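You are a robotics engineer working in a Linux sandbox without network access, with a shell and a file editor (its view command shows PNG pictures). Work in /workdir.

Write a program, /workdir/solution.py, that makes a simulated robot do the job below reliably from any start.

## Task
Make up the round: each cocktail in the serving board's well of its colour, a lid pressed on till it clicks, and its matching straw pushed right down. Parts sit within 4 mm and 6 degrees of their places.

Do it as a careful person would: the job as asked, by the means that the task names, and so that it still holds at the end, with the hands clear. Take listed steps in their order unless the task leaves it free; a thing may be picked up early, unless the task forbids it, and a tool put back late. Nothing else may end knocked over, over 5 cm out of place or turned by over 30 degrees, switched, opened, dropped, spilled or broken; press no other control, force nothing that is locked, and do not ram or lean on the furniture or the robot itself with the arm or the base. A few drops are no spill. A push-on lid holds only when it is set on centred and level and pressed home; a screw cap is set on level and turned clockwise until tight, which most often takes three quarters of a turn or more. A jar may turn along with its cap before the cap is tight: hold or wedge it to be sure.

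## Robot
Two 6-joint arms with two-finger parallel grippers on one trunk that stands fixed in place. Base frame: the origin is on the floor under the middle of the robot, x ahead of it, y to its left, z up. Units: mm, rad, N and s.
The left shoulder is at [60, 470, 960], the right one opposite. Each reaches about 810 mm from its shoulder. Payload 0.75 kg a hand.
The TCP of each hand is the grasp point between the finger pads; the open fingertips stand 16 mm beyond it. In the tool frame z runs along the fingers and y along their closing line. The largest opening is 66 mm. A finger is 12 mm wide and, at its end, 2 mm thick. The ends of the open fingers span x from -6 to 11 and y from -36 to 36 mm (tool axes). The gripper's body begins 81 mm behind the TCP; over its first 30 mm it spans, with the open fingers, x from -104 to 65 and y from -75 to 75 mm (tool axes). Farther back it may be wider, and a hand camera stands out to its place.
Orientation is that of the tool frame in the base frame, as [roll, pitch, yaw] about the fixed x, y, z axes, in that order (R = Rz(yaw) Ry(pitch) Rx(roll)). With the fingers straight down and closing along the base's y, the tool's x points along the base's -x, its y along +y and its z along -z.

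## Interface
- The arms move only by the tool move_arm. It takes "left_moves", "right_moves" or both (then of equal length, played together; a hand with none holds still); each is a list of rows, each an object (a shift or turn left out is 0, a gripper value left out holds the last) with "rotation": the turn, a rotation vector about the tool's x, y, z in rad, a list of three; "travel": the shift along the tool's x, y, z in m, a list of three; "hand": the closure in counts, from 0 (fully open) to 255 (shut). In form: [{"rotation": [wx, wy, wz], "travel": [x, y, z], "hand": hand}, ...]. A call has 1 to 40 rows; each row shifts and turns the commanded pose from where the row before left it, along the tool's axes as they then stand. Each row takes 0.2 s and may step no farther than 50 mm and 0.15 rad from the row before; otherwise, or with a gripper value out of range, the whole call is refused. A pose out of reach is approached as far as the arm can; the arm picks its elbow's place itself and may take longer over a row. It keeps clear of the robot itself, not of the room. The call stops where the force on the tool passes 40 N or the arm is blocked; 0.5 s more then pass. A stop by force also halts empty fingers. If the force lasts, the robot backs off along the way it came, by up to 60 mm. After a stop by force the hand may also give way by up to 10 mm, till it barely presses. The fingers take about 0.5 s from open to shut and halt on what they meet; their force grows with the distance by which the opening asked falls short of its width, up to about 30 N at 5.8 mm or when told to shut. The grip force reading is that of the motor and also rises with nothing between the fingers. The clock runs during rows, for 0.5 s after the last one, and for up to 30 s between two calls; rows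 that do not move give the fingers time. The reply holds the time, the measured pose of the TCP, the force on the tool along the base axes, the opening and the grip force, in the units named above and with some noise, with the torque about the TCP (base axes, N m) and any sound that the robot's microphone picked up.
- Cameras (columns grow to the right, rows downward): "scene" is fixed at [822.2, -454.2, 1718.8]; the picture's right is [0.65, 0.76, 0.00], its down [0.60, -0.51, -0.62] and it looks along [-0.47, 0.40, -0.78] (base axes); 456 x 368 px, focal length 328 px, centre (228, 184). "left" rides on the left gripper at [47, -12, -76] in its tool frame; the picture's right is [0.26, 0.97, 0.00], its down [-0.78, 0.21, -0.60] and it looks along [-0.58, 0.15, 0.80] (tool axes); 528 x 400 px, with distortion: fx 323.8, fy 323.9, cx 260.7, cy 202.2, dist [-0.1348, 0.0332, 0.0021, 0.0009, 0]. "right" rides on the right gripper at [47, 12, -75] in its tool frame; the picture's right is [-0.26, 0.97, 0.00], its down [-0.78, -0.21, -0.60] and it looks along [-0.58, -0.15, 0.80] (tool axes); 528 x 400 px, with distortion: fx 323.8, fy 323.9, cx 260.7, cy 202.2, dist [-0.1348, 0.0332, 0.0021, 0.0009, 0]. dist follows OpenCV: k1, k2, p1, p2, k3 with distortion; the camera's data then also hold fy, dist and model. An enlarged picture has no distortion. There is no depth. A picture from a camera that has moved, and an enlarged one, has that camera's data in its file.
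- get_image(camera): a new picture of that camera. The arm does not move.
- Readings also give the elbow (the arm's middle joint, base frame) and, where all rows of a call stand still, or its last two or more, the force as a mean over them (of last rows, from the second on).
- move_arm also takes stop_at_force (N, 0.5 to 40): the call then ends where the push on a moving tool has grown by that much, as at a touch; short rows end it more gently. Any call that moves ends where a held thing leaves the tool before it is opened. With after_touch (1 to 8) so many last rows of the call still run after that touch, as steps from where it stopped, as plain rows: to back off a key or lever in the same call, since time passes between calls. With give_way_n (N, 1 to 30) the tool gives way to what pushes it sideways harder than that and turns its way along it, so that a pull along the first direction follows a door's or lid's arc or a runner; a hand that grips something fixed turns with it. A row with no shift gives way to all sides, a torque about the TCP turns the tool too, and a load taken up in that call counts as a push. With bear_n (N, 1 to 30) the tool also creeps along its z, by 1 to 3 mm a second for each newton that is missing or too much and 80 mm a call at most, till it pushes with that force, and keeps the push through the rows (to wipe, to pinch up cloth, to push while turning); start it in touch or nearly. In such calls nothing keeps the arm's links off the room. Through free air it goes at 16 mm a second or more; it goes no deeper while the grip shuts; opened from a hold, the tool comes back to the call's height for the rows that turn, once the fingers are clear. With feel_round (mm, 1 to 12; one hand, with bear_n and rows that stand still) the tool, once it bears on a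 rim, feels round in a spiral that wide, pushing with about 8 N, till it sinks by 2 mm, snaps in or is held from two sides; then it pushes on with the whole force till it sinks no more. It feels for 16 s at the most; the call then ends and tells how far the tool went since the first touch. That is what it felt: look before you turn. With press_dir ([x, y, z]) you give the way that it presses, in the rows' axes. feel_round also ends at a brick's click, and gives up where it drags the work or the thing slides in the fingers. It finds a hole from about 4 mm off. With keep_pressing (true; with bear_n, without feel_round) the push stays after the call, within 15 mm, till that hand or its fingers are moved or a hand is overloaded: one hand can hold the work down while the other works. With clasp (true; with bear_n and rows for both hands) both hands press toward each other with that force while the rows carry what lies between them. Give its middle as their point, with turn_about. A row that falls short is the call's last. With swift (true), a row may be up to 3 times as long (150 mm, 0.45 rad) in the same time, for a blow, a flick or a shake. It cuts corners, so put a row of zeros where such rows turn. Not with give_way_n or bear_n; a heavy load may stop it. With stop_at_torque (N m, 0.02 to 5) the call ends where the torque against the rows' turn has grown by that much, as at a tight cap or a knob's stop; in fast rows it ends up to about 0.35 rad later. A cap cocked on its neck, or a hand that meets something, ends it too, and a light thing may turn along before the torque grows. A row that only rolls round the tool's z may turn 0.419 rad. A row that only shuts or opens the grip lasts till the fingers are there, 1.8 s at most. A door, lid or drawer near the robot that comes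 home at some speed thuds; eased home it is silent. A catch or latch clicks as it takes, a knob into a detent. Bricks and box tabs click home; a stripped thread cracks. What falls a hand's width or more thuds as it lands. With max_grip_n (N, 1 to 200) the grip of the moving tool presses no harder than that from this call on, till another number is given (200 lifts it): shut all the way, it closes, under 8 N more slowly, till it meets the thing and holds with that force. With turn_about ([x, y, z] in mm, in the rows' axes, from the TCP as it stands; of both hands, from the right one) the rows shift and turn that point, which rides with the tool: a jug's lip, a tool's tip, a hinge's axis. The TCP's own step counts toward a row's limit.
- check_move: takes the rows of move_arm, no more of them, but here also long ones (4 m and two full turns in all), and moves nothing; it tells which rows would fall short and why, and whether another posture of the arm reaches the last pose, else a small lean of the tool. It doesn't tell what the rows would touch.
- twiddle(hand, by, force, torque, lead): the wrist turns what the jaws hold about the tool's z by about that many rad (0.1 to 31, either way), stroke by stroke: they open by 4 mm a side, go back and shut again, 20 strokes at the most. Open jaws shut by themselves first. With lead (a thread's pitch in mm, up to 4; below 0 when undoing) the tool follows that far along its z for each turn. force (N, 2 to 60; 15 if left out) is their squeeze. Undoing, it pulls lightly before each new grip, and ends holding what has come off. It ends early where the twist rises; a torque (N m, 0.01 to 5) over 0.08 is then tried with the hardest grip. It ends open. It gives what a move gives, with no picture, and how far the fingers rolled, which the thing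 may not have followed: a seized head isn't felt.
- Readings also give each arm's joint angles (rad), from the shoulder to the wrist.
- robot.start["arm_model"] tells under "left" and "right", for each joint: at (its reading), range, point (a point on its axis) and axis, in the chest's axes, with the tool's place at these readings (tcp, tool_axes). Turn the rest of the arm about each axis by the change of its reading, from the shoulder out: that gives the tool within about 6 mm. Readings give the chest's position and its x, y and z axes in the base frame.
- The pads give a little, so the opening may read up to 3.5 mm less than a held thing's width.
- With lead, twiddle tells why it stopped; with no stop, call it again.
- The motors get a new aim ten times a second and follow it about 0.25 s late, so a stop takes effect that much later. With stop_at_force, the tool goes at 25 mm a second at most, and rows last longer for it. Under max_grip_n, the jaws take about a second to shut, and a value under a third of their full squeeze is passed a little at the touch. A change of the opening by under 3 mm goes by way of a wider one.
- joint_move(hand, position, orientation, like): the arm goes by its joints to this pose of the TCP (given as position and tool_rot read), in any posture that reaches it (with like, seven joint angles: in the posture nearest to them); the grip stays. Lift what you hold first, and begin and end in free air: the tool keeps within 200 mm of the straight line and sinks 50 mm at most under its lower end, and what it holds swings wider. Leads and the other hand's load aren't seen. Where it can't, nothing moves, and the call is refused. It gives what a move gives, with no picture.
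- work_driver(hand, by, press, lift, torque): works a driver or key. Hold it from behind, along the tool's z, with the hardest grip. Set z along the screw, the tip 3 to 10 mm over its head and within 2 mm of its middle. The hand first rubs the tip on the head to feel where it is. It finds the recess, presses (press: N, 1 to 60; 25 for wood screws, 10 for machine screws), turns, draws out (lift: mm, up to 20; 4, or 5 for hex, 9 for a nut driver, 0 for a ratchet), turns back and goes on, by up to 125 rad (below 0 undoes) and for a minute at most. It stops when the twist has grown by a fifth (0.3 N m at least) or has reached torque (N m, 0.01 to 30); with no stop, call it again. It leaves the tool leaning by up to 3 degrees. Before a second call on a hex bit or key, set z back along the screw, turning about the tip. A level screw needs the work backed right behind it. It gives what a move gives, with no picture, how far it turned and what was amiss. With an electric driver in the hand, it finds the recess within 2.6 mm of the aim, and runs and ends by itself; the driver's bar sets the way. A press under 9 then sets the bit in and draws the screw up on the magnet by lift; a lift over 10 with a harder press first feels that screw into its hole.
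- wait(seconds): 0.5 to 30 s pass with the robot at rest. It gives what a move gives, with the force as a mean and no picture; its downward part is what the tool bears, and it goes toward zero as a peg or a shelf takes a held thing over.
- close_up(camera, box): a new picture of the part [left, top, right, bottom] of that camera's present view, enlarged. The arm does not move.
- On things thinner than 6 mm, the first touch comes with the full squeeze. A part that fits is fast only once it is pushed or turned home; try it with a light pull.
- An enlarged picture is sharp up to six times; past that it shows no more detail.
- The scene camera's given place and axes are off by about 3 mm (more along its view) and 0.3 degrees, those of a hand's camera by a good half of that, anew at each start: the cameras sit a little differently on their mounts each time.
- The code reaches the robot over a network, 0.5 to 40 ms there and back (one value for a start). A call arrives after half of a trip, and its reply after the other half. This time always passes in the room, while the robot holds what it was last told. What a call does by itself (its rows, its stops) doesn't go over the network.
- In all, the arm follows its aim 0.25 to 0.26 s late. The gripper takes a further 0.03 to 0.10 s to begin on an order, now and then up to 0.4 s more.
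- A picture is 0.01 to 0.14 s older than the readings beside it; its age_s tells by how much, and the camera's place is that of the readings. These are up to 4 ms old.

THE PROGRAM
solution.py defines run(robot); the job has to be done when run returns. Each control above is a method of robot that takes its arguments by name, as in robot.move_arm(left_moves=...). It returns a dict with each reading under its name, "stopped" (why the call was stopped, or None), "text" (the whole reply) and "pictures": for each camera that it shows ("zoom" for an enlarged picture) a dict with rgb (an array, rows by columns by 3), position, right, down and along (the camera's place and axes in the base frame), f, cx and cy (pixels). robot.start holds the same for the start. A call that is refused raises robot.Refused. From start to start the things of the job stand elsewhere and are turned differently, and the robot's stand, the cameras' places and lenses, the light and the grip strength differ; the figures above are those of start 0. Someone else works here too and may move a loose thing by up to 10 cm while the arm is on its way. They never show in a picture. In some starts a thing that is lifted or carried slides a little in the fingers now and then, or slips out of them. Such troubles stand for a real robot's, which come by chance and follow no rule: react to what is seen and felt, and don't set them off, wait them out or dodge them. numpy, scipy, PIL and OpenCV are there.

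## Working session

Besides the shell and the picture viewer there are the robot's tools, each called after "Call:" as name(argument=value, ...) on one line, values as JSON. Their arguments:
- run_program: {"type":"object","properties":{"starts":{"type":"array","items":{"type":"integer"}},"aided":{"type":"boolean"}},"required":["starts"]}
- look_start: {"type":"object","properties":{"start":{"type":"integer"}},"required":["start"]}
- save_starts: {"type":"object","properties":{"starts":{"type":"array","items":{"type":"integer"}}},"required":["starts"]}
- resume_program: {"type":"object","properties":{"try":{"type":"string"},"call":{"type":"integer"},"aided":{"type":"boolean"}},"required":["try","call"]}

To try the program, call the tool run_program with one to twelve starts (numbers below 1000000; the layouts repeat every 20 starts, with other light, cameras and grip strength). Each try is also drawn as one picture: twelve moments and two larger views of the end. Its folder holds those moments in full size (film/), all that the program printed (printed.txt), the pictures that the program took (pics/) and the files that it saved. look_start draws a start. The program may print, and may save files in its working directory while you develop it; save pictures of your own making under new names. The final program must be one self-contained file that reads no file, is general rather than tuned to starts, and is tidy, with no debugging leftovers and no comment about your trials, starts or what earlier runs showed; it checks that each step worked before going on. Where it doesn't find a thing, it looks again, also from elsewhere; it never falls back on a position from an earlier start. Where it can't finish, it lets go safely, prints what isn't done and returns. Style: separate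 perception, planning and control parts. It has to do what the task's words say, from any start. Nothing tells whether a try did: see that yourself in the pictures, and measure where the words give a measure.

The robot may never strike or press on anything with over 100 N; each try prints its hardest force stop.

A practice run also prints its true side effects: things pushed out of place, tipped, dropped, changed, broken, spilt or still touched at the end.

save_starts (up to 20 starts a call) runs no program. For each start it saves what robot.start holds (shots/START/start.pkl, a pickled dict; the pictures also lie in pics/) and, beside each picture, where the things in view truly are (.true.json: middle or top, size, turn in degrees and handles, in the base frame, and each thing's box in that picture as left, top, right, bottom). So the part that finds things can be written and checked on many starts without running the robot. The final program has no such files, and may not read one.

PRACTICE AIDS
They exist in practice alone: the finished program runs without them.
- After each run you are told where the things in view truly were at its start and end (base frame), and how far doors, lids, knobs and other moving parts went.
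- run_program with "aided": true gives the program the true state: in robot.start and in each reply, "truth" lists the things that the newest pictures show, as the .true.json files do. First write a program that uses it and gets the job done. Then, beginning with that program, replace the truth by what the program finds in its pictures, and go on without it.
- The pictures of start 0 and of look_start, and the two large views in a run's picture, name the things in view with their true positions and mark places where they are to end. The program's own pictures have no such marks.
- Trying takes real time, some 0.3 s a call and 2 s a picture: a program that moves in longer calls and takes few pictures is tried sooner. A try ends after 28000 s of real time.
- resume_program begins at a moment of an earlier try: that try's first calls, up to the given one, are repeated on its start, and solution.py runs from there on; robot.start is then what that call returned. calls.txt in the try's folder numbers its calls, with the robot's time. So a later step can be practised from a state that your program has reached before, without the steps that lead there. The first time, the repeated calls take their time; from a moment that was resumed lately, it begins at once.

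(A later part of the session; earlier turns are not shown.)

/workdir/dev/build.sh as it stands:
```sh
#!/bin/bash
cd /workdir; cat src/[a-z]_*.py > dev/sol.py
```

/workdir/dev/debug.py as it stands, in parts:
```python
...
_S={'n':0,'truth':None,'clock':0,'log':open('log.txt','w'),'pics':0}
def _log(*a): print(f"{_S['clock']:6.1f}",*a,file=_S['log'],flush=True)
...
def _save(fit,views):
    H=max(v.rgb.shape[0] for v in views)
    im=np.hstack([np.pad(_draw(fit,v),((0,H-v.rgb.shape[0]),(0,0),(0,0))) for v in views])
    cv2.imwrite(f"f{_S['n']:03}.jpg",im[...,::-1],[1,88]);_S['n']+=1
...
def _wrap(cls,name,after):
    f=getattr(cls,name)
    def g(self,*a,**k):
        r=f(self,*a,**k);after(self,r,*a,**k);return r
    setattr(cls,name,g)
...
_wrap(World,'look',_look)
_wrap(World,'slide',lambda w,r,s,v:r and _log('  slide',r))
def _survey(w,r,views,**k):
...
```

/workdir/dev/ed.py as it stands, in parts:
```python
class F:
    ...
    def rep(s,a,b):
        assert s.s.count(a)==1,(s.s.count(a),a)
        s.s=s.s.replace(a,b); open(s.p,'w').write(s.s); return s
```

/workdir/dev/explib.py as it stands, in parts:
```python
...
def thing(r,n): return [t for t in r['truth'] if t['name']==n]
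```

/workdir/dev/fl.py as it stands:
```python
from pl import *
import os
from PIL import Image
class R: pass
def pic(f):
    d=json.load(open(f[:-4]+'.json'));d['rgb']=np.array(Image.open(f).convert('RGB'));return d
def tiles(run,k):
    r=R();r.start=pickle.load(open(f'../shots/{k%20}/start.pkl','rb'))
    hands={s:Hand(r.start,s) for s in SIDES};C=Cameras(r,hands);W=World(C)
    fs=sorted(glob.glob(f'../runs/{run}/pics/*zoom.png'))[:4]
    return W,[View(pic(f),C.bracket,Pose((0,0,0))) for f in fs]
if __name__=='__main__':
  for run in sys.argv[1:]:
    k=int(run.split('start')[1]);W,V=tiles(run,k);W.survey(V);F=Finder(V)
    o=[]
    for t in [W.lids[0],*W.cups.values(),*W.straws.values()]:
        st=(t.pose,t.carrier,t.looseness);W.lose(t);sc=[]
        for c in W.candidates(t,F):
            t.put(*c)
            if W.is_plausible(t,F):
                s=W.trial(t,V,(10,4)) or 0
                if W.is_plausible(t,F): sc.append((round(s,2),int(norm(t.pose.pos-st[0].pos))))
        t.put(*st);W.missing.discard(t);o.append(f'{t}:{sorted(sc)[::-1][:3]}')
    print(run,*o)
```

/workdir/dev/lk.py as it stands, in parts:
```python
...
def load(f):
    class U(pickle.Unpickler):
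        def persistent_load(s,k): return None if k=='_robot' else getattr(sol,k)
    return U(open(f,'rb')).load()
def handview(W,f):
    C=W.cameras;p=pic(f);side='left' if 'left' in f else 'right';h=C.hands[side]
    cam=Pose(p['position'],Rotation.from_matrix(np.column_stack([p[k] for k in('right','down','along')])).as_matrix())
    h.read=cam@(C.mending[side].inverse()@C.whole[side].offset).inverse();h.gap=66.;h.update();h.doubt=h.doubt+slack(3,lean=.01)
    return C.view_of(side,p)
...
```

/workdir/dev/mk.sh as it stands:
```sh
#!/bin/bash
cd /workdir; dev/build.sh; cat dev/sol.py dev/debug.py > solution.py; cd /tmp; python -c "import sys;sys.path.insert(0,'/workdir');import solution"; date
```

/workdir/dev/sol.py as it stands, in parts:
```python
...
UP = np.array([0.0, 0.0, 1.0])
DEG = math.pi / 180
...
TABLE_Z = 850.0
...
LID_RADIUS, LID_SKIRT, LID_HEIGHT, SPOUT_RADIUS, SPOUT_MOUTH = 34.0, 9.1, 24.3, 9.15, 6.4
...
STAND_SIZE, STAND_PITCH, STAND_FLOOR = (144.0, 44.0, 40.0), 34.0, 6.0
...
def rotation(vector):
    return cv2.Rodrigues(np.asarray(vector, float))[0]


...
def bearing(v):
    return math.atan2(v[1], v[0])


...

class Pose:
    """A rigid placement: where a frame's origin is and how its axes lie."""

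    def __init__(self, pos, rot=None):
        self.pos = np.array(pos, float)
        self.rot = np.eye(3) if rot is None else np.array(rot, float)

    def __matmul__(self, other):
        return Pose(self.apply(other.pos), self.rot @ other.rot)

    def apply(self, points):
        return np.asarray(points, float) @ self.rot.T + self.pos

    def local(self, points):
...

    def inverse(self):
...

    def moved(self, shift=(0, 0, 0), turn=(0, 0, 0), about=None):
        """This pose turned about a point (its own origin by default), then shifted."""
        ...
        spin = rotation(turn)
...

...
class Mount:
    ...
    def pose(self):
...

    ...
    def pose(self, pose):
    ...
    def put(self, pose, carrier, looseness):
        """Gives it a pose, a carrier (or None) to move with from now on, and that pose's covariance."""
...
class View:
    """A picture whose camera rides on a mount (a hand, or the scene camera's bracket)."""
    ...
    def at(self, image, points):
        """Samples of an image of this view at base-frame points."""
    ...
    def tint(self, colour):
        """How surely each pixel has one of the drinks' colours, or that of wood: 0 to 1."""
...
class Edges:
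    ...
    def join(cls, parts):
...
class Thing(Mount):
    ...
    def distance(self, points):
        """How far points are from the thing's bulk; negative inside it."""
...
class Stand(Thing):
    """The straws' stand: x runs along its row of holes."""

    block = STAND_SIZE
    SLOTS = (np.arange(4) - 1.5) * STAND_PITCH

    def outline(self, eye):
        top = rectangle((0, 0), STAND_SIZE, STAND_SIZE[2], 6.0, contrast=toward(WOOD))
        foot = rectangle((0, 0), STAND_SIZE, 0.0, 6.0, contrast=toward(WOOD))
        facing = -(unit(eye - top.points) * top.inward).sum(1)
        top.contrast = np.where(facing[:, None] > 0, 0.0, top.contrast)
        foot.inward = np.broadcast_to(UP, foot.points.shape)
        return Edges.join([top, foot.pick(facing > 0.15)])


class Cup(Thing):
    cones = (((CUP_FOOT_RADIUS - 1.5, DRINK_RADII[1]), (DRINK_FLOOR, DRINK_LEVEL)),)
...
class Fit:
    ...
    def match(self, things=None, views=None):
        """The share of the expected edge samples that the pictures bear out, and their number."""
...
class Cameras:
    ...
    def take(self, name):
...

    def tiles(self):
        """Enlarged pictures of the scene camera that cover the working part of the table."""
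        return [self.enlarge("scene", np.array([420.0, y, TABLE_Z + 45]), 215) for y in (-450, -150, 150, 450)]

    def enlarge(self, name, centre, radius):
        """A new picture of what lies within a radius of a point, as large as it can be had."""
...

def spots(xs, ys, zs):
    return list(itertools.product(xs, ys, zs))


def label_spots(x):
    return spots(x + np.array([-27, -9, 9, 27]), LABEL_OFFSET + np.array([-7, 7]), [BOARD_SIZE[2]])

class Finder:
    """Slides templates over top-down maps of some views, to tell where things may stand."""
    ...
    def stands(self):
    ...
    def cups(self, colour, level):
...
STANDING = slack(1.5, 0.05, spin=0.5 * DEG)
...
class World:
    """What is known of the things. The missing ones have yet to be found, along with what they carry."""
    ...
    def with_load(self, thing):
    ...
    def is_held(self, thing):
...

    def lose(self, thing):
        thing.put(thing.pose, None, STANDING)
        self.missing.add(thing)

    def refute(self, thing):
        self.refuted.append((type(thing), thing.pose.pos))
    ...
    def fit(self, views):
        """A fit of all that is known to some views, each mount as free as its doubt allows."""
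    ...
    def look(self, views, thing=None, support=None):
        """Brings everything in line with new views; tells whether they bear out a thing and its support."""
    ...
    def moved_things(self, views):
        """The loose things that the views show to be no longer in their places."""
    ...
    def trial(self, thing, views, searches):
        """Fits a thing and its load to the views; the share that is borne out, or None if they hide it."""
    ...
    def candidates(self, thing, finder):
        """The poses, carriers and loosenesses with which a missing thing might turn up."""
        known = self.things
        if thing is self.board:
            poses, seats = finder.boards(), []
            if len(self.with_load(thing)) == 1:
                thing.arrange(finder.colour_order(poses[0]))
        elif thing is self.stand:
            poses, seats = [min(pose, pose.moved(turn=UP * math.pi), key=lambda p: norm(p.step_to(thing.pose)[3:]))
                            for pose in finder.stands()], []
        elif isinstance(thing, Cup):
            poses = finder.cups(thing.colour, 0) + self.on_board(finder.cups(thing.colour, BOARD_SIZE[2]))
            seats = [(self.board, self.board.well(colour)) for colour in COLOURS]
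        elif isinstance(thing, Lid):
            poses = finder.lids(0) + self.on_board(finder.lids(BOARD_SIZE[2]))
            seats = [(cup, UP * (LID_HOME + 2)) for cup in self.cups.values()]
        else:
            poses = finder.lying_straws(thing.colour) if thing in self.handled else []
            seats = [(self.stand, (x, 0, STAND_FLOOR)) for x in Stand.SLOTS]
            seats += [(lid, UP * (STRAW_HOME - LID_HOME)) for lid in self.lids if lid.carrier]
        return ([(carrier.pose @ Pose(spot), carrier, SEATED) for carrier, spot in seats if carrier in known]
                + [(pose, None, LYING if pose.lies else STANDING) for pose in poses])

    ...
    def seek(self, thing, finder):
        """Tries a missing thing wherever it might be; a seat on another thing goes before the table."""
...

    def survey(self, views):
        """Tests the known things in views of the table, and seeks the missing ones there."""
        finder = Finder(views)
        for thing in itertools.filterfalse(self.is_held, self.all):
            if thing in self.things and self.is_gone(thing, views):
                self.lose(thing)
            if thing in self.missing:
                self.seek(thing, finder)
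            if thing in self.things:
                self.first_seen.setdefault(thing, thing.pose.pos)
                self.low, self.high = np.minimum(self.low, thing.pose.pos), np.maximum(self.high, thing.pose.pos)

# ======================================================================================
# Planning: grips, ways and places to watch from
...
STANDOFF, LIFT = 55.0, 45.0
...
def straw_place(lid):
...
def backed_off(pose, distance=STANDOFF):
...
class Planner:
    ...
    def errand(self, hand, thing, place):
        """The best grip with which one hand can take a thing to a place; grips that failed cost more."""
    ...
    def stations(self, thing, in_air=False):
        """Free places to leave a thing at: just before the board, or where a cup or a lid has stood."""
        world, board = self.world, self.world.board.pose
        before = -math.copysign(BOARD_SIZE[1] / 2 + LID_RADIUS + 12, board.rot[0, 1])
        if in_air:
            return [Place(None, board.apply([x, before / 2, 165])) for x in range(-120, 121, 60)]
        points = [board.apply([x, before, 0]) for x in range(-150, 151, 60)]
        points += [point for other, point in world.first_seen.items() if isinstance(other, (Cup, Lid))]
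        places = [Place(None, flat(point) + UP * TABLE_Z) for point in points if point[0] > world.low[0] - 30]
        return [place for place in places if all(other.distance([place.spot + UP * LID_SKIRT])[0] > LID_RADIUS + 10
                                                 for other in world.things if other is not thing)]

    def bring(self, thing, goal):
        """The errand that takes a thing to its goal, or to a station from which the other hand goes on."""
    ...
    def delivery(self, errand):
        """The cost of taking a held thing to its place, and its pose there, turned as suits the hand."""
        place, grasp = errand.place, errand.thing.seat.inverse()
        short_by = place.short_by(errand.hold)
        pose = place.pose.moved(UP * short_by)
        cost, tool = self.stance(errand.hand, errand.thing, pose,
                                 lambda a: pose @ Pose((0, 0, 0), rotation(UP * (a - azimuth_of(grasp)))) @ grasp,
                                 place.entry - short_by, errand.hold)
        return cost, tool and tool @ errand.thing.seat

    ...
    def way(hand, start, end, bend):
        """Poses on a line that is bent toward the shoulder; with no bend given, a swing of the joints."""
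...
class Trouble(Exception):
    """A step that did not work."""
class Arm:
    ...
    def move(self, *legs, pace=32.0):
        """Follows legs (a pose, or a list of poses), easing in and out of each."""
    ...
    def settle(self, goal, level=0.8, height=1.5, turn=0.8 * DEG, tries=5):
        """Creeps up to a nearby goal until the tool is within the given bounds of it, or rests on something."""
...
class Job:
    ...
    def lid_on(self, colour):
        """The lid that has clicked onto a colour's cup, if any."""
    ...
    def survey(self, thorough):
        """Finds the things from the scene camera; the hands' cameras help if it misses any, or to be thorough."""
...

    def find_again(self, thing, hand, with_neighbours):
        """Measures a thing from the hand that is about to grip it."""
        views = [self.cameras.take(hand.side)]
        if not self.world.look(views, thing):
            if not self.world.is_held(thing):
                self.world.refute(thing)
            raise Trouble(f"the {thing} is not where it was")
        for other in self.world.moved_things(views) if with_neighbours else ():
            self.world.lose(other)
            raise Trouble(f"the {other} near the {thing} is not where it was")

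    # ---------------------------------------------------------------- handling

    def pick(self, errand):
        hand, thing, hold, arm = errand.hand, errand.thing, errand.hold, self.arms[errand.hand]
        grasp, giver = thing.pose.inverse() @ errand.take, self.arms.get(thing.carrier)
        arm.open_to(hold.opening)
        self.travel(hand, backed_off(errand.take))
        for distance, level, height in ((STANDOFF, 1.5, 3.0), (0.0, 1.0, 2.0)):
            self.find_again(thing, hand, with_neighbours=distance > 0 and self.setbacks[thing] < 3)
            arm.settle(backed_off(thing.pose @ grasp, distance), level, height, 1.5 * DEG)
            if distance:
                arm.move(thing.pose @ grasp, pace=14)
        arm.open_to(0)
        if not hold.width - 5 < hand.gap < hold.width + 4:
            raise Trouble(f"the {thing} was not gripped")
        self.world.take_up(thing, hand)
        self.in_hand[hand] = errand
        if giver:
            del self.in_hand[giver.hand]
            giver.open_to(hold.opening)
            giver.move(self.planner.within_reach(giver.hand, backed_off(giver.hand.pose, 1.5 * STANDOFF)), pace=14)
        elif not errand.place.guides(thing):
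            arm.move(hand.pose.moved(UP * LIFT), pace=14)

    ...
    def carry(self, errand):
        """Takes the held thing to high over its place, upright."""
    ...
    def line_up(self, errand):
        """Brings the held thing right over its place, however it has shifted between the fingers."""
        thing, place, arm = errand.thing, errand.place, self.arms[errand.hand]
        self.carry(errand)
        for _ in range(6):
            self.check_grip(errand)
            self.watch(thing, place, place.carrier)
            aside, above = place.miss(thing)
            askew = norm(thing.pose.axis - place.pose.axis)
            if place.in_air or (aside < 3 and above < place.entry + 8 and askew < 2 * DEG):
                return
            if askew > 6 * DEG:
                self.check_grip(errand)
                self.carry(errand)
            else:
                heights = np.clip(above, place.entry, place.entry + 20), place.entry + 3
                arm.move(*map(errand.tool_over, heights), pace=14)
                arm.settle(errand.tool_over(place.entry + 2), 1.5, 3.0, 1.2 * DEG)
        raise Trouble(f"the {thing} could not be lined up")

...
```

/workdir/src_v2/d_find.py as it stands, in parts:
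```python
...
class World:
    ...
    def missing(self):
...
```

View /workdir/view/a.png

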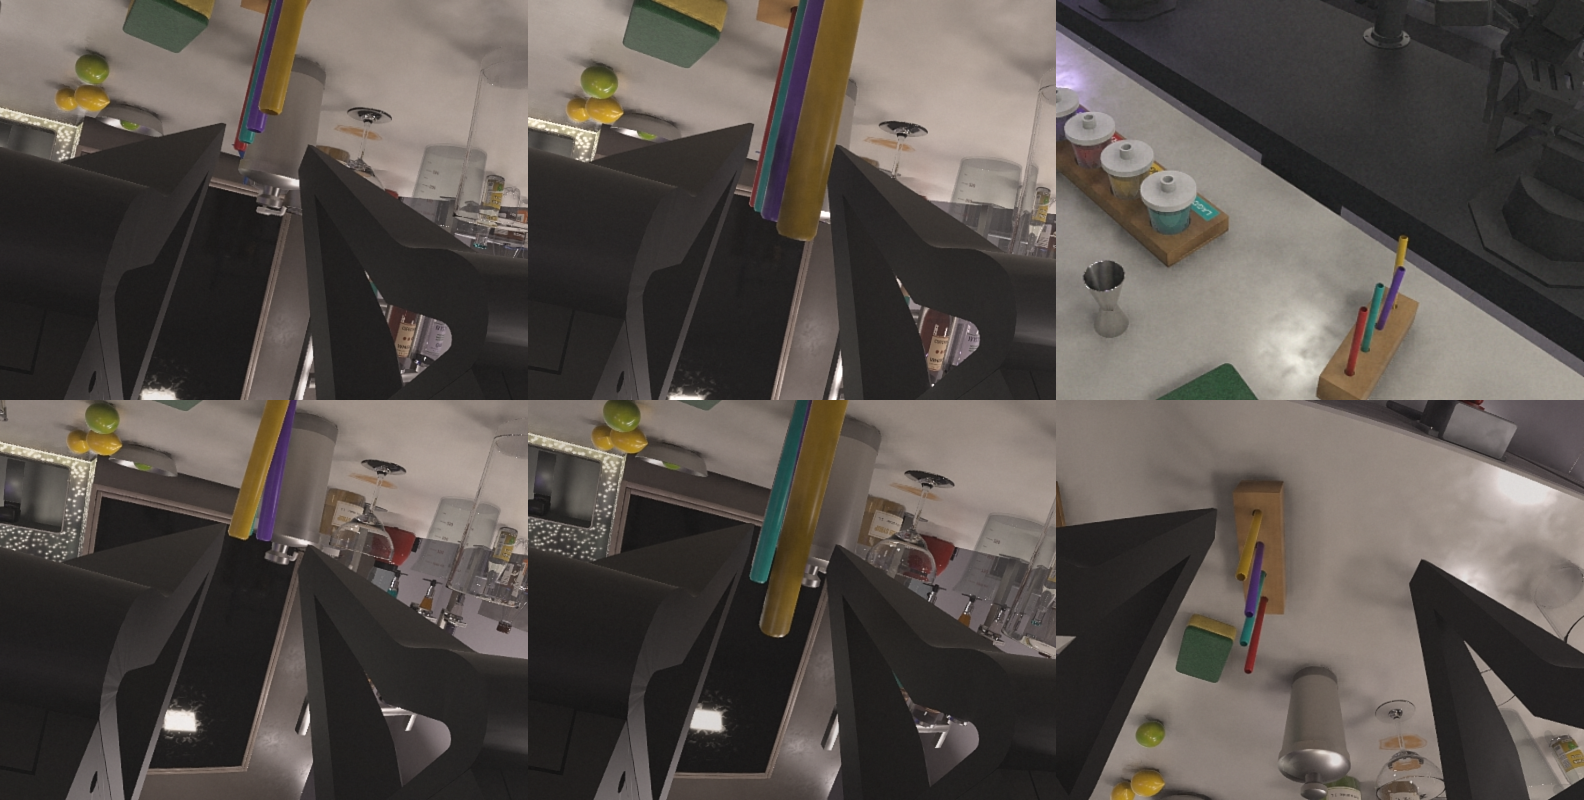

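```bash
cd /workdir/dev; cat > s69.py <<'EOF'
from fl import *
run=sys.argv[1]
W,V=tiles(run,int(run.split('start')[1])%20);W.survey(V)
print([str(t) for t in W.missing]);
for t in [W.board,W.stand,*W.straws.values()]:print(t,t.pose.pos.round(1),round(bearing(t.pose.rot[:,0])/DEG),'%.2f/%d'%W.fit(V).match([t]),t.carrier)
F=Finder(V);s=W.stand;keep=s.pose
for t in W.straws.values():W.lose(t)
W.lose(s)
for p in F.stands():
    s.put(p,None,STANDING);r=W.trial(s,V,(10,4));print(p.pos.round(),round(bearing(p.rot[:,0])/DEG),'->',s.pose.pos.round(),round(bearing(s.pose.rot[:,0])/DEG),r)
EOF
python s69.py 027_start69; ls ../runs/027_start69/pics | grep png | head -24 | tr '\n' ' '
```

```text
['yellow straw']
board [437.7  30.9 850.3] -90 0.96/913 None
stand [436.3 449.3 850. ] 13 0.83/53 None
purple straw [387.3 436.5 855. ] 13 0.98/56 stand
red straw [453.5 452.1 855.2] 13 0.97/107 stand
yellow straw [0. 0. 0.] 0 0.00/22 None
teal straw [421.6 444.1 855.6] 13 1.00/88 stand
[410. 445. 850.] 14 -> [410. 443. 850.] 13 0.7125
[435. 455. 850.] 14 -> [436. 449. 850.] 13 0.7313432835820896
[385. 438. 850.] 18 -> [388. 438. 850.] 13 0.5168539325842697
[460. 460. 850.] 14 -> [461. 455. 850.] 13 0.7017543859649122
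000_left.png 000_right.png 000_scene.png 007_zoom.png 008_zoom.png 009_zoom.png 010_zoom.png 011_left.png 013_right.png 016_left.png 018_left.png 021_left.png 024_left.png 028_right.png 030_right.png 033_right.png 036_right.png 041_right.png 046_right.png 053_zoom.png 054_zoom.png 055_right.png 060_zoom.png 061_zoom.png 
```

```bash
cd /workdir; dev/mk.sh; python - <<'EOF'
import re,glob,collections
c=collections.defaultdict(list)
for f in sorted(glob.glob('/workdir/runs/02[0345]_start*/log.txt')):
    for l in open(f):
        if ' look ' in l:
            for n,s,k in re.findall(r'\[([a-z ]+) (\d\.\d\d)/(\d+)\]',l):
                if 'straw' not in n:c[f.split('/')[3][:11]+' '+n].append(f'{s[1:]}/{k}')
for k,v in c.items():print(k.replace('_start',':'),len(v),*v[:4],end=' | ')
EOF
```

```text
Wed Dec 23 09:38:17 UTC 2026
020:20 yellow cup 1 .33/75 | 020:20 lid 1 .00/42 | 020:21 lid 1 .18/67 | 020:22 lid 1 .26/73 | 020:23 lid 1 .13/47 | 020:25 lid 3 .02/42 .22/76 .29/45 | 020:26 yellow cup 1 .19/48 | 020:28 stand 1 .29/48 | 020:29 lid 4 .01/87 .04/54 .09/56 .25/67 | 020:30 yellow cup 1 .29/55 | 020:30 lid 3 .31/72 .04/46 .04/46 | 020:31 lid 2 .24/51 .25/40 | 020:32 yellow cup 1 .07/41 | 020:32 lid 2 .21/62 .15/40 | 023:33 red cup 1 .27/48 | 023:34 lid 3 .07/42 .00/58 .32/65 | 023:35 lid 3 .11/64 .23/78 .05/43 | 023:36 stand 1 .39/49 | 023:36 lid 1 .35/48 | 023:37 stand 1 .34/41 | 023:39 purple cup 1 .00/60 | 023:39 yellow cup 1 .16/57 | 023:40 lid 3 .25/77 .31/102 .23/61 | 023:42 lid 1 .16/44 | 023:43 lid 1 .35/54 | 023:44 lid 2 .24/70 .35/51 | 024:36 stand 1 .34/62 | 024:37 yellow cup 1 .34/50 | 024:41 lid 1 .31/49 | 024:45 yellow cup 1 .19/64 | 024:45 lid 2 .37/84 .17/47 | 024:46 lid 1 .35/55 | 024:46 red cup 2 .05/40 .02/48 | 024:47 lid 2 .21/84 .34/47 | 024:47 red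 cup 1 .30/40 | 024:48 stand 1 .04/45 | 024:48 lid 1 .25/53 | 024:48 red cup 1 .17/48 | 024:49 lid 3 .23/126 .17/106 .33/54 | 024:49 teal cup 1 .12/58 | 024:50 lid 2 .25/56 .15/40 | 024:50 red cup 1 .27/48 | 024:51 lid 1 .18/74 | 024:53 stand 1 .00/42 | 024:53 lid 2 .35/105 .28/130 | 024:53 yellow cup 1 .28/40 | 025:20 yellow cup 3 .31/48 .31/48 .27/48 | 025:21 lid 2 .04/91 .00/54 | 025:23 lid 2 .00/81 .00/41 | 025:25 red cup 1 .28/85 | 025:26 lid 1 .30/71 | 
```

Call:
run_program(starts=[69], aided=true)

```text
start 69: the program ran to its end; ended at 741 s after 530 calls; force stops 0; side effects: none; picture: runs/028_start69/film.png
truly, at the start (base frame, mm): serving board middle [441.0, 26.0, 864.0], turned -90.0 degrees; teal cocktail middle [463.0, -244.0, 889.0], turned -12.0 degrees; teal straw middle [430.0, 440.0, 926.0], turned -77.0 degrees; yellow cocktail middle [368.0, -389.0, 889.0], turned -8.0 degrees; yellow straw middle [363.0, 425.0, 926.0], turned -77.0 degrees; red cocktail middle [461.0, -390.0, 889.0], turned -58.0 degrees; red straw middle [463.0, 448.0, 926.0], turned -77.0 degrees; purple cocktail middle [360.0, -283.0, 889.0], turned -103.0 degrees; purple straw middle [397.0, 433.0, 926.0], turned -77.0 degrees; cup lid middle [313.0, 24.0, 862.0], turned -100.0 degrees; cup lid middle [357.0, 346.0, 862.0], turned -90.0 degrees; cup lid middle [332.0, 210.0, 862.0], turned -75.0 degrees; cup lid middle [468.0, 344.0, 862.0], turned -94.0 degrees; plastic cup middle [565.0, -10.0, 887.0], turned 30.0 degrees; jigger middle [590.0, 220.0, 894.0], turned -90.0 degrees; straw stand middle [413.0, 436.0, 870.0], turned 13.0 degrees
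truly, at the end (base frame, mm): serving board middle [442.0, 26.0, 864.0], turned -90.0 degrees; teal cocktail middle [452.0, 156.0, 895.0], turned 28.0 degrees; teal straw middle [451.0, 156.0, 930.0], turned -113.0 degrees; yellow cocktail middle [453.0, 68.0, 895.0], turned 50.0 degrees; yellow straw middle [453.0, 68.0, 930.0], turned -116.0 degrees; red cocktail middle [452.0, -18.0, 895.0], turned 0.0 degrees; red straw middle [452.0, -19.0, 930.0], turned -131.0 degrees; purple cocktail middle [452.0, -103.0, 895.0], turned -93.0 degrees; purple straw middle [453.0, -104.0, 930.0], turned -154.0 degrees; cup lid middle [452.0, -18.0, 940.0], turned -114.0 degrees; cup lid middle [452.0, -103.0, 940.0], turned -153.0 degrees; cup lid middle [453.0, 68.0, 940.0], turned -77.0 degrees; cup lid middle [452.0, 156.0, 940.0], turned -116.0 degrees; straw stand middle [410.0, 438.0, 870.0], turned 13.0 degrees; tall glass middle [430.0, 670.0, 925.0], turned -90.0 degrees; shaker lid middle [630.0, 550.0, 1004.0], turned -90.0 degrees
```

```bash
cd /workdir/dev; cat > s69b.py <<'EOF'
from lk import *
run='027_start69';P=lambda n:glob.glob(f'../runs/{run}/pics/{n:03}_*.png')[0]
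J=load(sorted(glob.glob('../runs/028_start69/ck*.pkl'))[-1]);C=J.cameras
W=J.world=World(C);J.planner=Planner(W);J.in_hand={}
T=lambda ns:[View(pic(P(n)),C.bracket,Pose((0,0,0))) for n in ns]
def show(tag):
    print(tag,'missing',[str(t) for t in W.missing],'stand',W.stand.pose.pos.round()[:2],*[f'{s.colour[0]}{s.pose.pos.round()[:2]}{s.pose.lean/DEG:.0f}' for s in W.straws.values() if s in W.things])
V=T([7,8,9,10]);W.survey(V);W.look(V);show('first')
def looks(ns):
    for n in ns:
        v=handview(W,P(n));ok=W.look([v])
        if ok:W.survey([v])
        show(f'{n} {ok}')
looks([16,18,21,24])
V=T([390,391,392,393]);W.survey(V);W.look(V);show('390');looks([395,397,400,402])
W.refute(W.straws['purple'])
V=T([427,428,429,430]);W.survey(V);W.look(V);show('427');looks([432,434,436,438])
J.clicked=set(W.cups.values())
for c,s in W.straws.items():
    if s in W.things and J.lid_on(c):e=J.planner.bring(s,straw_place(J.lid_on(c)));print(c,e.cost,e.tilt)
EOF
timeout 500 python s69b.py
```

```text
first missing [] stand [410. 442.] p[392. 438.]1 r[458. 454.]0 y[360. 431.]0 t[426. 446.]0
16 True missing [] stand [409. 443.] p[393. 438.]0 r[458. 454.]1 y[360. 431.]0 t[426. 446.]1
18 True missing [] stand [409. 443.] p[393. 438.]0 r[458. 454.]1 y[360. 432.]0 t[426. 446.]1
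21 True missing [] stand [409. 443.] p[393. 438.]0 r[458. 454.]1 y[360. 432.]0 t[426. 446.]1
24 True missing [] stand [410. 442.] p[393. 438.]0 r[458. 454.]1 y[360. 431.]0 t[426. 446.]1
390 missing ['lid', 'lid', 'lid', 'yellow cup', 'red cup', 'teal cup', 'purple cup', 'lid', 'board'] stand [410. 442.] p[393. 439.]3 r[458. 454.]1 y[360. 430.]2 t[426. 446.]0
395 True missing ['lid', 'lid', 'lid', 'yellow cup', 'red cup', 'teal cup', 'purple cup', 'lid', 'board'] stand [410. 442.] p[393. 438.]3 r[457. 453.]1 y[360. 431.]3 t[426. 446.]0
397 True missing ['lid', 'lid', 'lid', 'yellow cup', 'red cup', 'teal cup', 'purple cup', 'lid', 'board'] stand [410. 442.] p[393. 438.]3 r[457. 453.]1 y[360. 431.]3 t[426. 446.]0
400 True missing ['lid', 'lid', 'lid', 'yellow cup', 'red cup', 'teal cup', 'purple cup', 'lid'] stand [410. 442.] p[393. 438.]3 r[457. 453.]1 y[360. 431.]3 t[426. 446.]0
402 True missing ['lid', 'lid', 'lid', 'yellow cup', 'red cup', 'teal cup', 'purple cup', 'lid', 'board'] stand [410. 442.] p[393. 438.]3 r[457. 453.]1 y[360. 431.]3 t[426. 446.]0
427 missing ['lid', 'lid', 'lid', 'yellow cup', 'red cup', 'teal cup', 'purple cup', 'lid', 'board'] stand [410. 442.] p[393. 438.]4 r[457. 453.]1 y[360. 431.]3 t[426. 446.]0
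432 True missing ['lid', 'lid', 'lid', 'yellow cup', 'red cup', 'teal cup', 'purple cup', 'lid', 'board'] stand [410. 442.] p[392. 437.]4 r[457. 453.]1 y[360. 432.]2 t[427. 446.]0
434 True missing ['lid', 'lid', 'lid', 'yellow cup', 'red cup', 'teal cup', 'purple cup', 'lid', 'board'] stand [410. 442.] p[393. 437.]4 r[457. 453.]1 y[359. 432.]2 t[426. 446.]0
436 True missing ['lid', 'lid', 'lid', 'yellow cup', 'red cup', 'teal cup', 'purple cup', 'lid'] stand [410. 442.] p[393. 437.]4 r[457. 453.]1 y[359. 432.]2 t[426. 446.]0
438 True missing ['lid', 'lid', 'lid', 'yellow cup', 'red cup', 'teal cup', 'purple cup', 'lid', 'board'] stand [410. 442.] p[393. 437.]4 r[457. 453.]1 y[359. 432.]2 t[426. 446.]0
```

```bash
cd /workdir/dev; cat > s69b.py <<'EOF'
from lk import *
run='027_start69';P=lambda n:glob.glob(f'../runs/{run}/pics/{n:03}_*.png')[0]
J=load(sorted(glob.glob('../runs/028_start69/ck*.pkl'))[-1]);W=J.world;C=W.cameras
T=lambda ns:[View(pic(P(n)),C.bracket,Pose((0,0,0))) for n in ns]
def show(tag):
    print(tag,'missing',[str(t) for t in W.missing],'stand',W.stand.pose.pos.round()[:2],*[f'{s.colour[0]}{s.pose.pos.round()[:2]}{s.pose.lean/DEG:.0f}' for s in W.straws.values() if s in W.things],
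      *[f'{c[0]}:{e.cost:.1f}/{e.tilt}' for c,s in W.straws.items() if s in W.things and J.lid_on(c) and tag[:3] in('390','427','438') for e in [J.planner.bring(s,straw_place(J.lid_on(c)))]])
W.handled=set()
for s in W.straws.values():W.lose(s)
W.stand.put(Pose([442,449.5,850],rotation(UP*13*DEG)),None,STANDING)
V=T([7,8,9,10]);F=Finder(V)
for s in W.straws.values():W.seek(s,F)
show('first')
def looks(ns):
    for n in ns:
        v=handview(W,P(n));ok=W.look([v])
        if ok:W.survey([v])
        show(f'{n} {ok}')
V=T([390,391,392,393]);W.survey(V);W.look(V);show('390');looks([395,397,400,402])
W.refute(W.straws['purple'])
V=T([427,428,429,430]);W.survey(V);W.look(V);show('427');looks([432,434,436,438])
EOF
timeout 500 python s69b.py
```

```text
first missing [] stand [442. 450.] p[391. 438.]1 r[457. 454.]1 y[388. 445.]2 t[426. 446.]1
390 missing ['yellow straw'] stand [443. 450.] p[392. 439.]3 r[458. 454.]1 t[426. 446.]0 p:3.1/55 r:5.7/35 t:1.4/20
395 True missing ['yellow straw'] stand [442. 450.] p[392. 438.]4 r[458. 454.]1 t[426. 446.]0
397 True missing ['yellow straw'] stand [443. 450.] p[392. 438.]4 r[458. 454.]1 t[427. 446.]0
400 True missing ['yellow straw'] stand [443. 450.] p[392. 438.]4 r[458. 454.]1 t[427. 446.]0
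402 True missing ['yellow straw'] stand [442. 450.] p[392. 438.]4 r[458. 454.]1 t[427. 446.]0
427 missing ['yellow straw'] stand [443. 450.] p[393. 438.]4 r[458. 454.]1 t[427. 446.]0 p:3.1/55 r:5.8/35 t:1.4/20
432 True missing ['yellow straw'] stand [442. 450.] p[392. 437.]4 r[457. 454.]1 t[427. 446.]0
434 True missing ['yellow straw', 'stand'] stand [443. 450.]
436 True missing ['yellow straw', 'stand'] stand [443. 450.]
438 True missing ['yellow straw', 'stand'] stand [443. 450.]
```

```bash
cd /workdir/dev; python - <<'EOF'
from ed import F
f=F('src/b_vision.py')
f.rep('''    SLOTS = (np.arange(4) - 1.5) * STAND_PITCH

''','''    SLOTS = (np.arange(4) - 1.5) * STAND_PITCH

    def likeness(self, view):
        """Its long edges fit anywhere along it, but only its true place has wood on top and none past the ends."""
        def wood(xs, z):
            return view.at(view.tint("wood"), self.pose.apply(spots(xs, (-15, 15), [z]))).mean()

        top = STAND_SIZE[2]
        past = max(min(wood([end, end * 1.1], z) for z in (0, top)) for end in (-82, 82))
        return wood(np.linspace(-66, 66, 12), top) * (1 - 0.5 * past)

''')
f=F('src/d_find.py')
f.rep('''def spots(xs, ys, zs):
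    return list(itertools.product(xs, ys, zs))


''','')
f=F('src/a_head.py')
f.rep('''class Pose:
''','''def spots(xs, ys, zs):
    return list(itertools.product(xs, ys, zs))


class Pose:
''')
f=F('src/d_find.py')
f.rep('''    def lose(self, thing):
        thing.put(thing.pose, None, STANDING)
        self.missing.add(thing)
''','''    def lose(self, thing):
        for lost in self.with_load(thing) if thing is self.stand else [thing]:
            lost.put(lost.pose, None, STANDING)
            self.missing.add(lost)
''')
f.rep('''            seats = [(self.stand, (x, 0, STAND_FLOOR)) for x in Stand.SLOTS]
''','''            slots = Stand.SLOTS if self.handled & set(self.straws.values()) else (np.arange(6) - 2.5) * STAND_PITCH
            seats = [(self.stand, (x, 0, STAND_FLOOR)) for x in slots]
''')
f.rep('''    def survey(self, views):
''','''    def centre_stand(self):
        """Puts a full stand right under its straws, which tell its place along the row better than its ends."""
        if all(straw.carrier is self.stand for straw in self.straws.values()):
            shift = Pose([np.mean([straw.seat.pos[0] for straw in self.straws.values()]), 0, 0])
            self.stand.pose = self.stand.pose @ shift
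            for straw in self.straws.values():
                straw.seat = shift.inverse() @ straw.seat

    def survey(self, views):
''')
f.rep('''np.maximum(self.high, thing.pose.pos)
''','''np.maximum(self.high, thing.pose.pos)
        self.centre_stand()
''')
f=F('src/f_plan.py')
f.rep('''        return [place for place in places if all(other.distance([place.spot + UP * LID_SKIRT])[0] > LID_RADIUS + 10
                                                 for other in world.things if other is not thing)]
''','''        return [place for place in places if self.room_at(place, thing) > 10]

    def room_at(self, station, thing):
        """How much room the other things leave around a cup or a lid at a station."""
        return min((other.distance([station.spot + UP * LID_SKIRT])[0] - LID_RADIUS
                    for other in self.world.things if other is not thing), default=math.inf)
''')
f.rep('''        short_by = place.short_by(errand.hold)
        pose = place.pose.moved(UP * short_by)
''','''        if place.carrier is None and self.room_at(place, errand.thing) < 2:
            return math.inf, None
        short_by = place.short_by(errand.hold)
        pose = place.pose.moved(UP * short_by)
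''')
f=F('src/h_job.py')
i=f.s.index('    def find_again(self'); j=f.s.index('    # ---------------------------------------------------------------- handling')
f.rep(f.s[i:j],'''    def find_again(self, thing, hand):
        """Measures a thing from the hand that is about to grip it; gives the view taken for that."""
        view = self.cameras.take(hand.side)
        if not self.world.look([view], thing):
            if not self.world.is_held(thing):
                self.world.refute(thing)
            raise Trouble(f"the {thing} is not where it was")
        return view

    def check_around(self, thing, *views):
        """Before a hand goes down: makes sure that nothing near a thing has been moved, perhaps into the way."""
        if self.setbacks[thing] < 3:
            for other in self.world.moved_things([*views, self.cameras.tile(thing.pose.pos)]):
                self.world.lose(other)
                raise Trouble(f"the {other} near the {thing} is not where it was")

''')
f.rep('''        for distance, level, height in ((STANDOFF, 1.5, 3.0), (0.0, 1.0, 2.0)):
            self.find_again(thing, hand, with_neighbours=distance > 0 and self.setbacks[thing] < 3)
            arm.settle(backed_off(thing.pose @ grasp, distance), level, height, 1.5 * DEG)
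            if distance:
                arm.move(thing.pose @ grasp, pace=14)
''','''        self.check_around(thing, self.find_again(thing, hand))
        arm.settle(backed_off(thing.pose @ grasp), 1.5, 3.0, 1.5 * DEG)
        arm.move(thing.pose @ grasp, pace=14)
        self.find_again(thing, hand)
        arm.settle(thing.pose @ grasp, 1.0, 2.0, 1.5 * DEG)
''')
f.rep('''        self.carry(errand)
        for _ in range(6):
''','''        self.carry(errand)
        self.check_around(thing)
        for _ in range(6):
''')
f=F('src/c_hand.py')
f.rep('''    def tiles(self):
        """Enlarged pictures of the scene camera that cover the working part of the table."""
        return [self.enlarge("scene", np.array([420.0, y, TABLE_Z + 45]), 215) for y in (-450, -150, 150, 450)]
''','''    def tile(self, point):
        """An enlarged picture of the scene camera that shows the table all round a point."""
        return self.enlarge("scene", np.array([point[0], point[1], TABLE_Z + 45]), 215)

    def tiles(self):
        """Tiles that cover the working part of the table."""
        return [self.tile((420, y)) for y in (-450, -150, 150, 450)]
''')
f=F('dev/debug.py')
f.rep('''_wrap(World,'slide',''','''def _around(w,r,views):
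    f=w.fit(views);m=[(str(t),[f.match([t],[v]) for v in views]) for t in w.things if t.carrier is None]
    low=['{%s %s}'%(n,' '.join('%.2f/%d'%x for x in xs)) for n,xs in m if xs[-1][1]>=20 and xs[-1][0]<.5]
    _log(f" around f{_S['n']}",'MOVED' if r else '',*map(str,r),*low)
    if r or low:_save(f,views)
_wrap(World,'moved_things',_around)
_wrap(World,'slide',''')
EOF
cd /workdir; dev/mk.sh; awk 'length>120 {print NR": "length}' dev/sol.py; cd dev; cat > sl.py <<'EOF'
from fl import *
for run in sys.argv[1:]:
    W,V=tiles(run,int(run.split('start')[1])%20);F=Finder(V);s=W.stand;o=[]
    for p in F.stands():
        s.put(p,None,STANDING);sh=W.trial(s,V,(10,4)) or 0;l=max(map(s.likeness,V))
        if sh>.55:o.append((sh+l,sh,l,s.pose))
    W.survey(V);o.sort(key=lambda x:-x[0])
    print(run.split('start')[1],*[str(t) for t in W.missing],*[f'{sh:.2f}+{l:.2f}@{s.pose.local(p.pos)[0]:.0f}'.replace('0.','.') for _,sh,l,p in o],end=' | ',flush=True)
EOF
timeout 570 python sl.py $(ls ../runs | grep -E '^02[67]_start')
```

```text
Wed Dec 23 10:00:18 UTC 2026
54 .84+.94@-1 | 55 .86+.88@-0 | 56 .85+.96@0 | 57 .78+.71@-0 .56+.67@27 | 58 .89+.73@-0 .65+.49@32 | 59 .81+.88@-1 | 60 .92+.85@-0 | 61 teal straw stand purple straw red straw yellow straw purple cup | 62 .91+.87@0 .58+.35@-28 | 63 .89+.86@0 .59+.35@-25 | 64 .90+.92@-0 | 65 stand yellow straw purple straw red straw teal straw | 1074 .64+.80@0 | 2095 .90+.86@0 .59+.34@-38 .58+.34@25 | 3116 .69+.69@1 .56+.51@32 | 4137 .89+.96@0 | 66 lid .91+.74@0 .69+.42@-19 .57+.55@29 | 67 .89+.68@-1 .68+.58@16 .61+.56@-32 | 68 .89+.89@-0 .58+.44@-29 | 69 .71+.71@0 .73+.50@27 .70+.44@52 | 70 .80+.96@1 | 71 .80+.64@0 .57+.54@27 .59+.52@-17 | 72 .87+.90@0 | 73 .75+.88@1 | 
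```

```bash
cd /workdir; ls; ls runs | tail -8; wc -l src/*.py; md5sum solution.py dev/sol.py
```

```text
dev
pics
runs
shots
solution.py
src
src_v2
src_v3
src_v4
src_v5
start0
view
027_start67
027_start68
027_start69
027_start70
027_start71
027_start72
027_start73
028_start69
   193 src/a_head.py
   590 src/b_vision.py
   144 src/c_hand.py
   347 src/d_find.py
   387 src/f_plan.py
   110 src/g_control.py
   384 src/h_job.py
  2155 total
7f763d9ac583992d72017be698b2ff55  solution.py
eda749cea9088c8bbcbcbdc7bb3b6cbc  dev/sol.py
```

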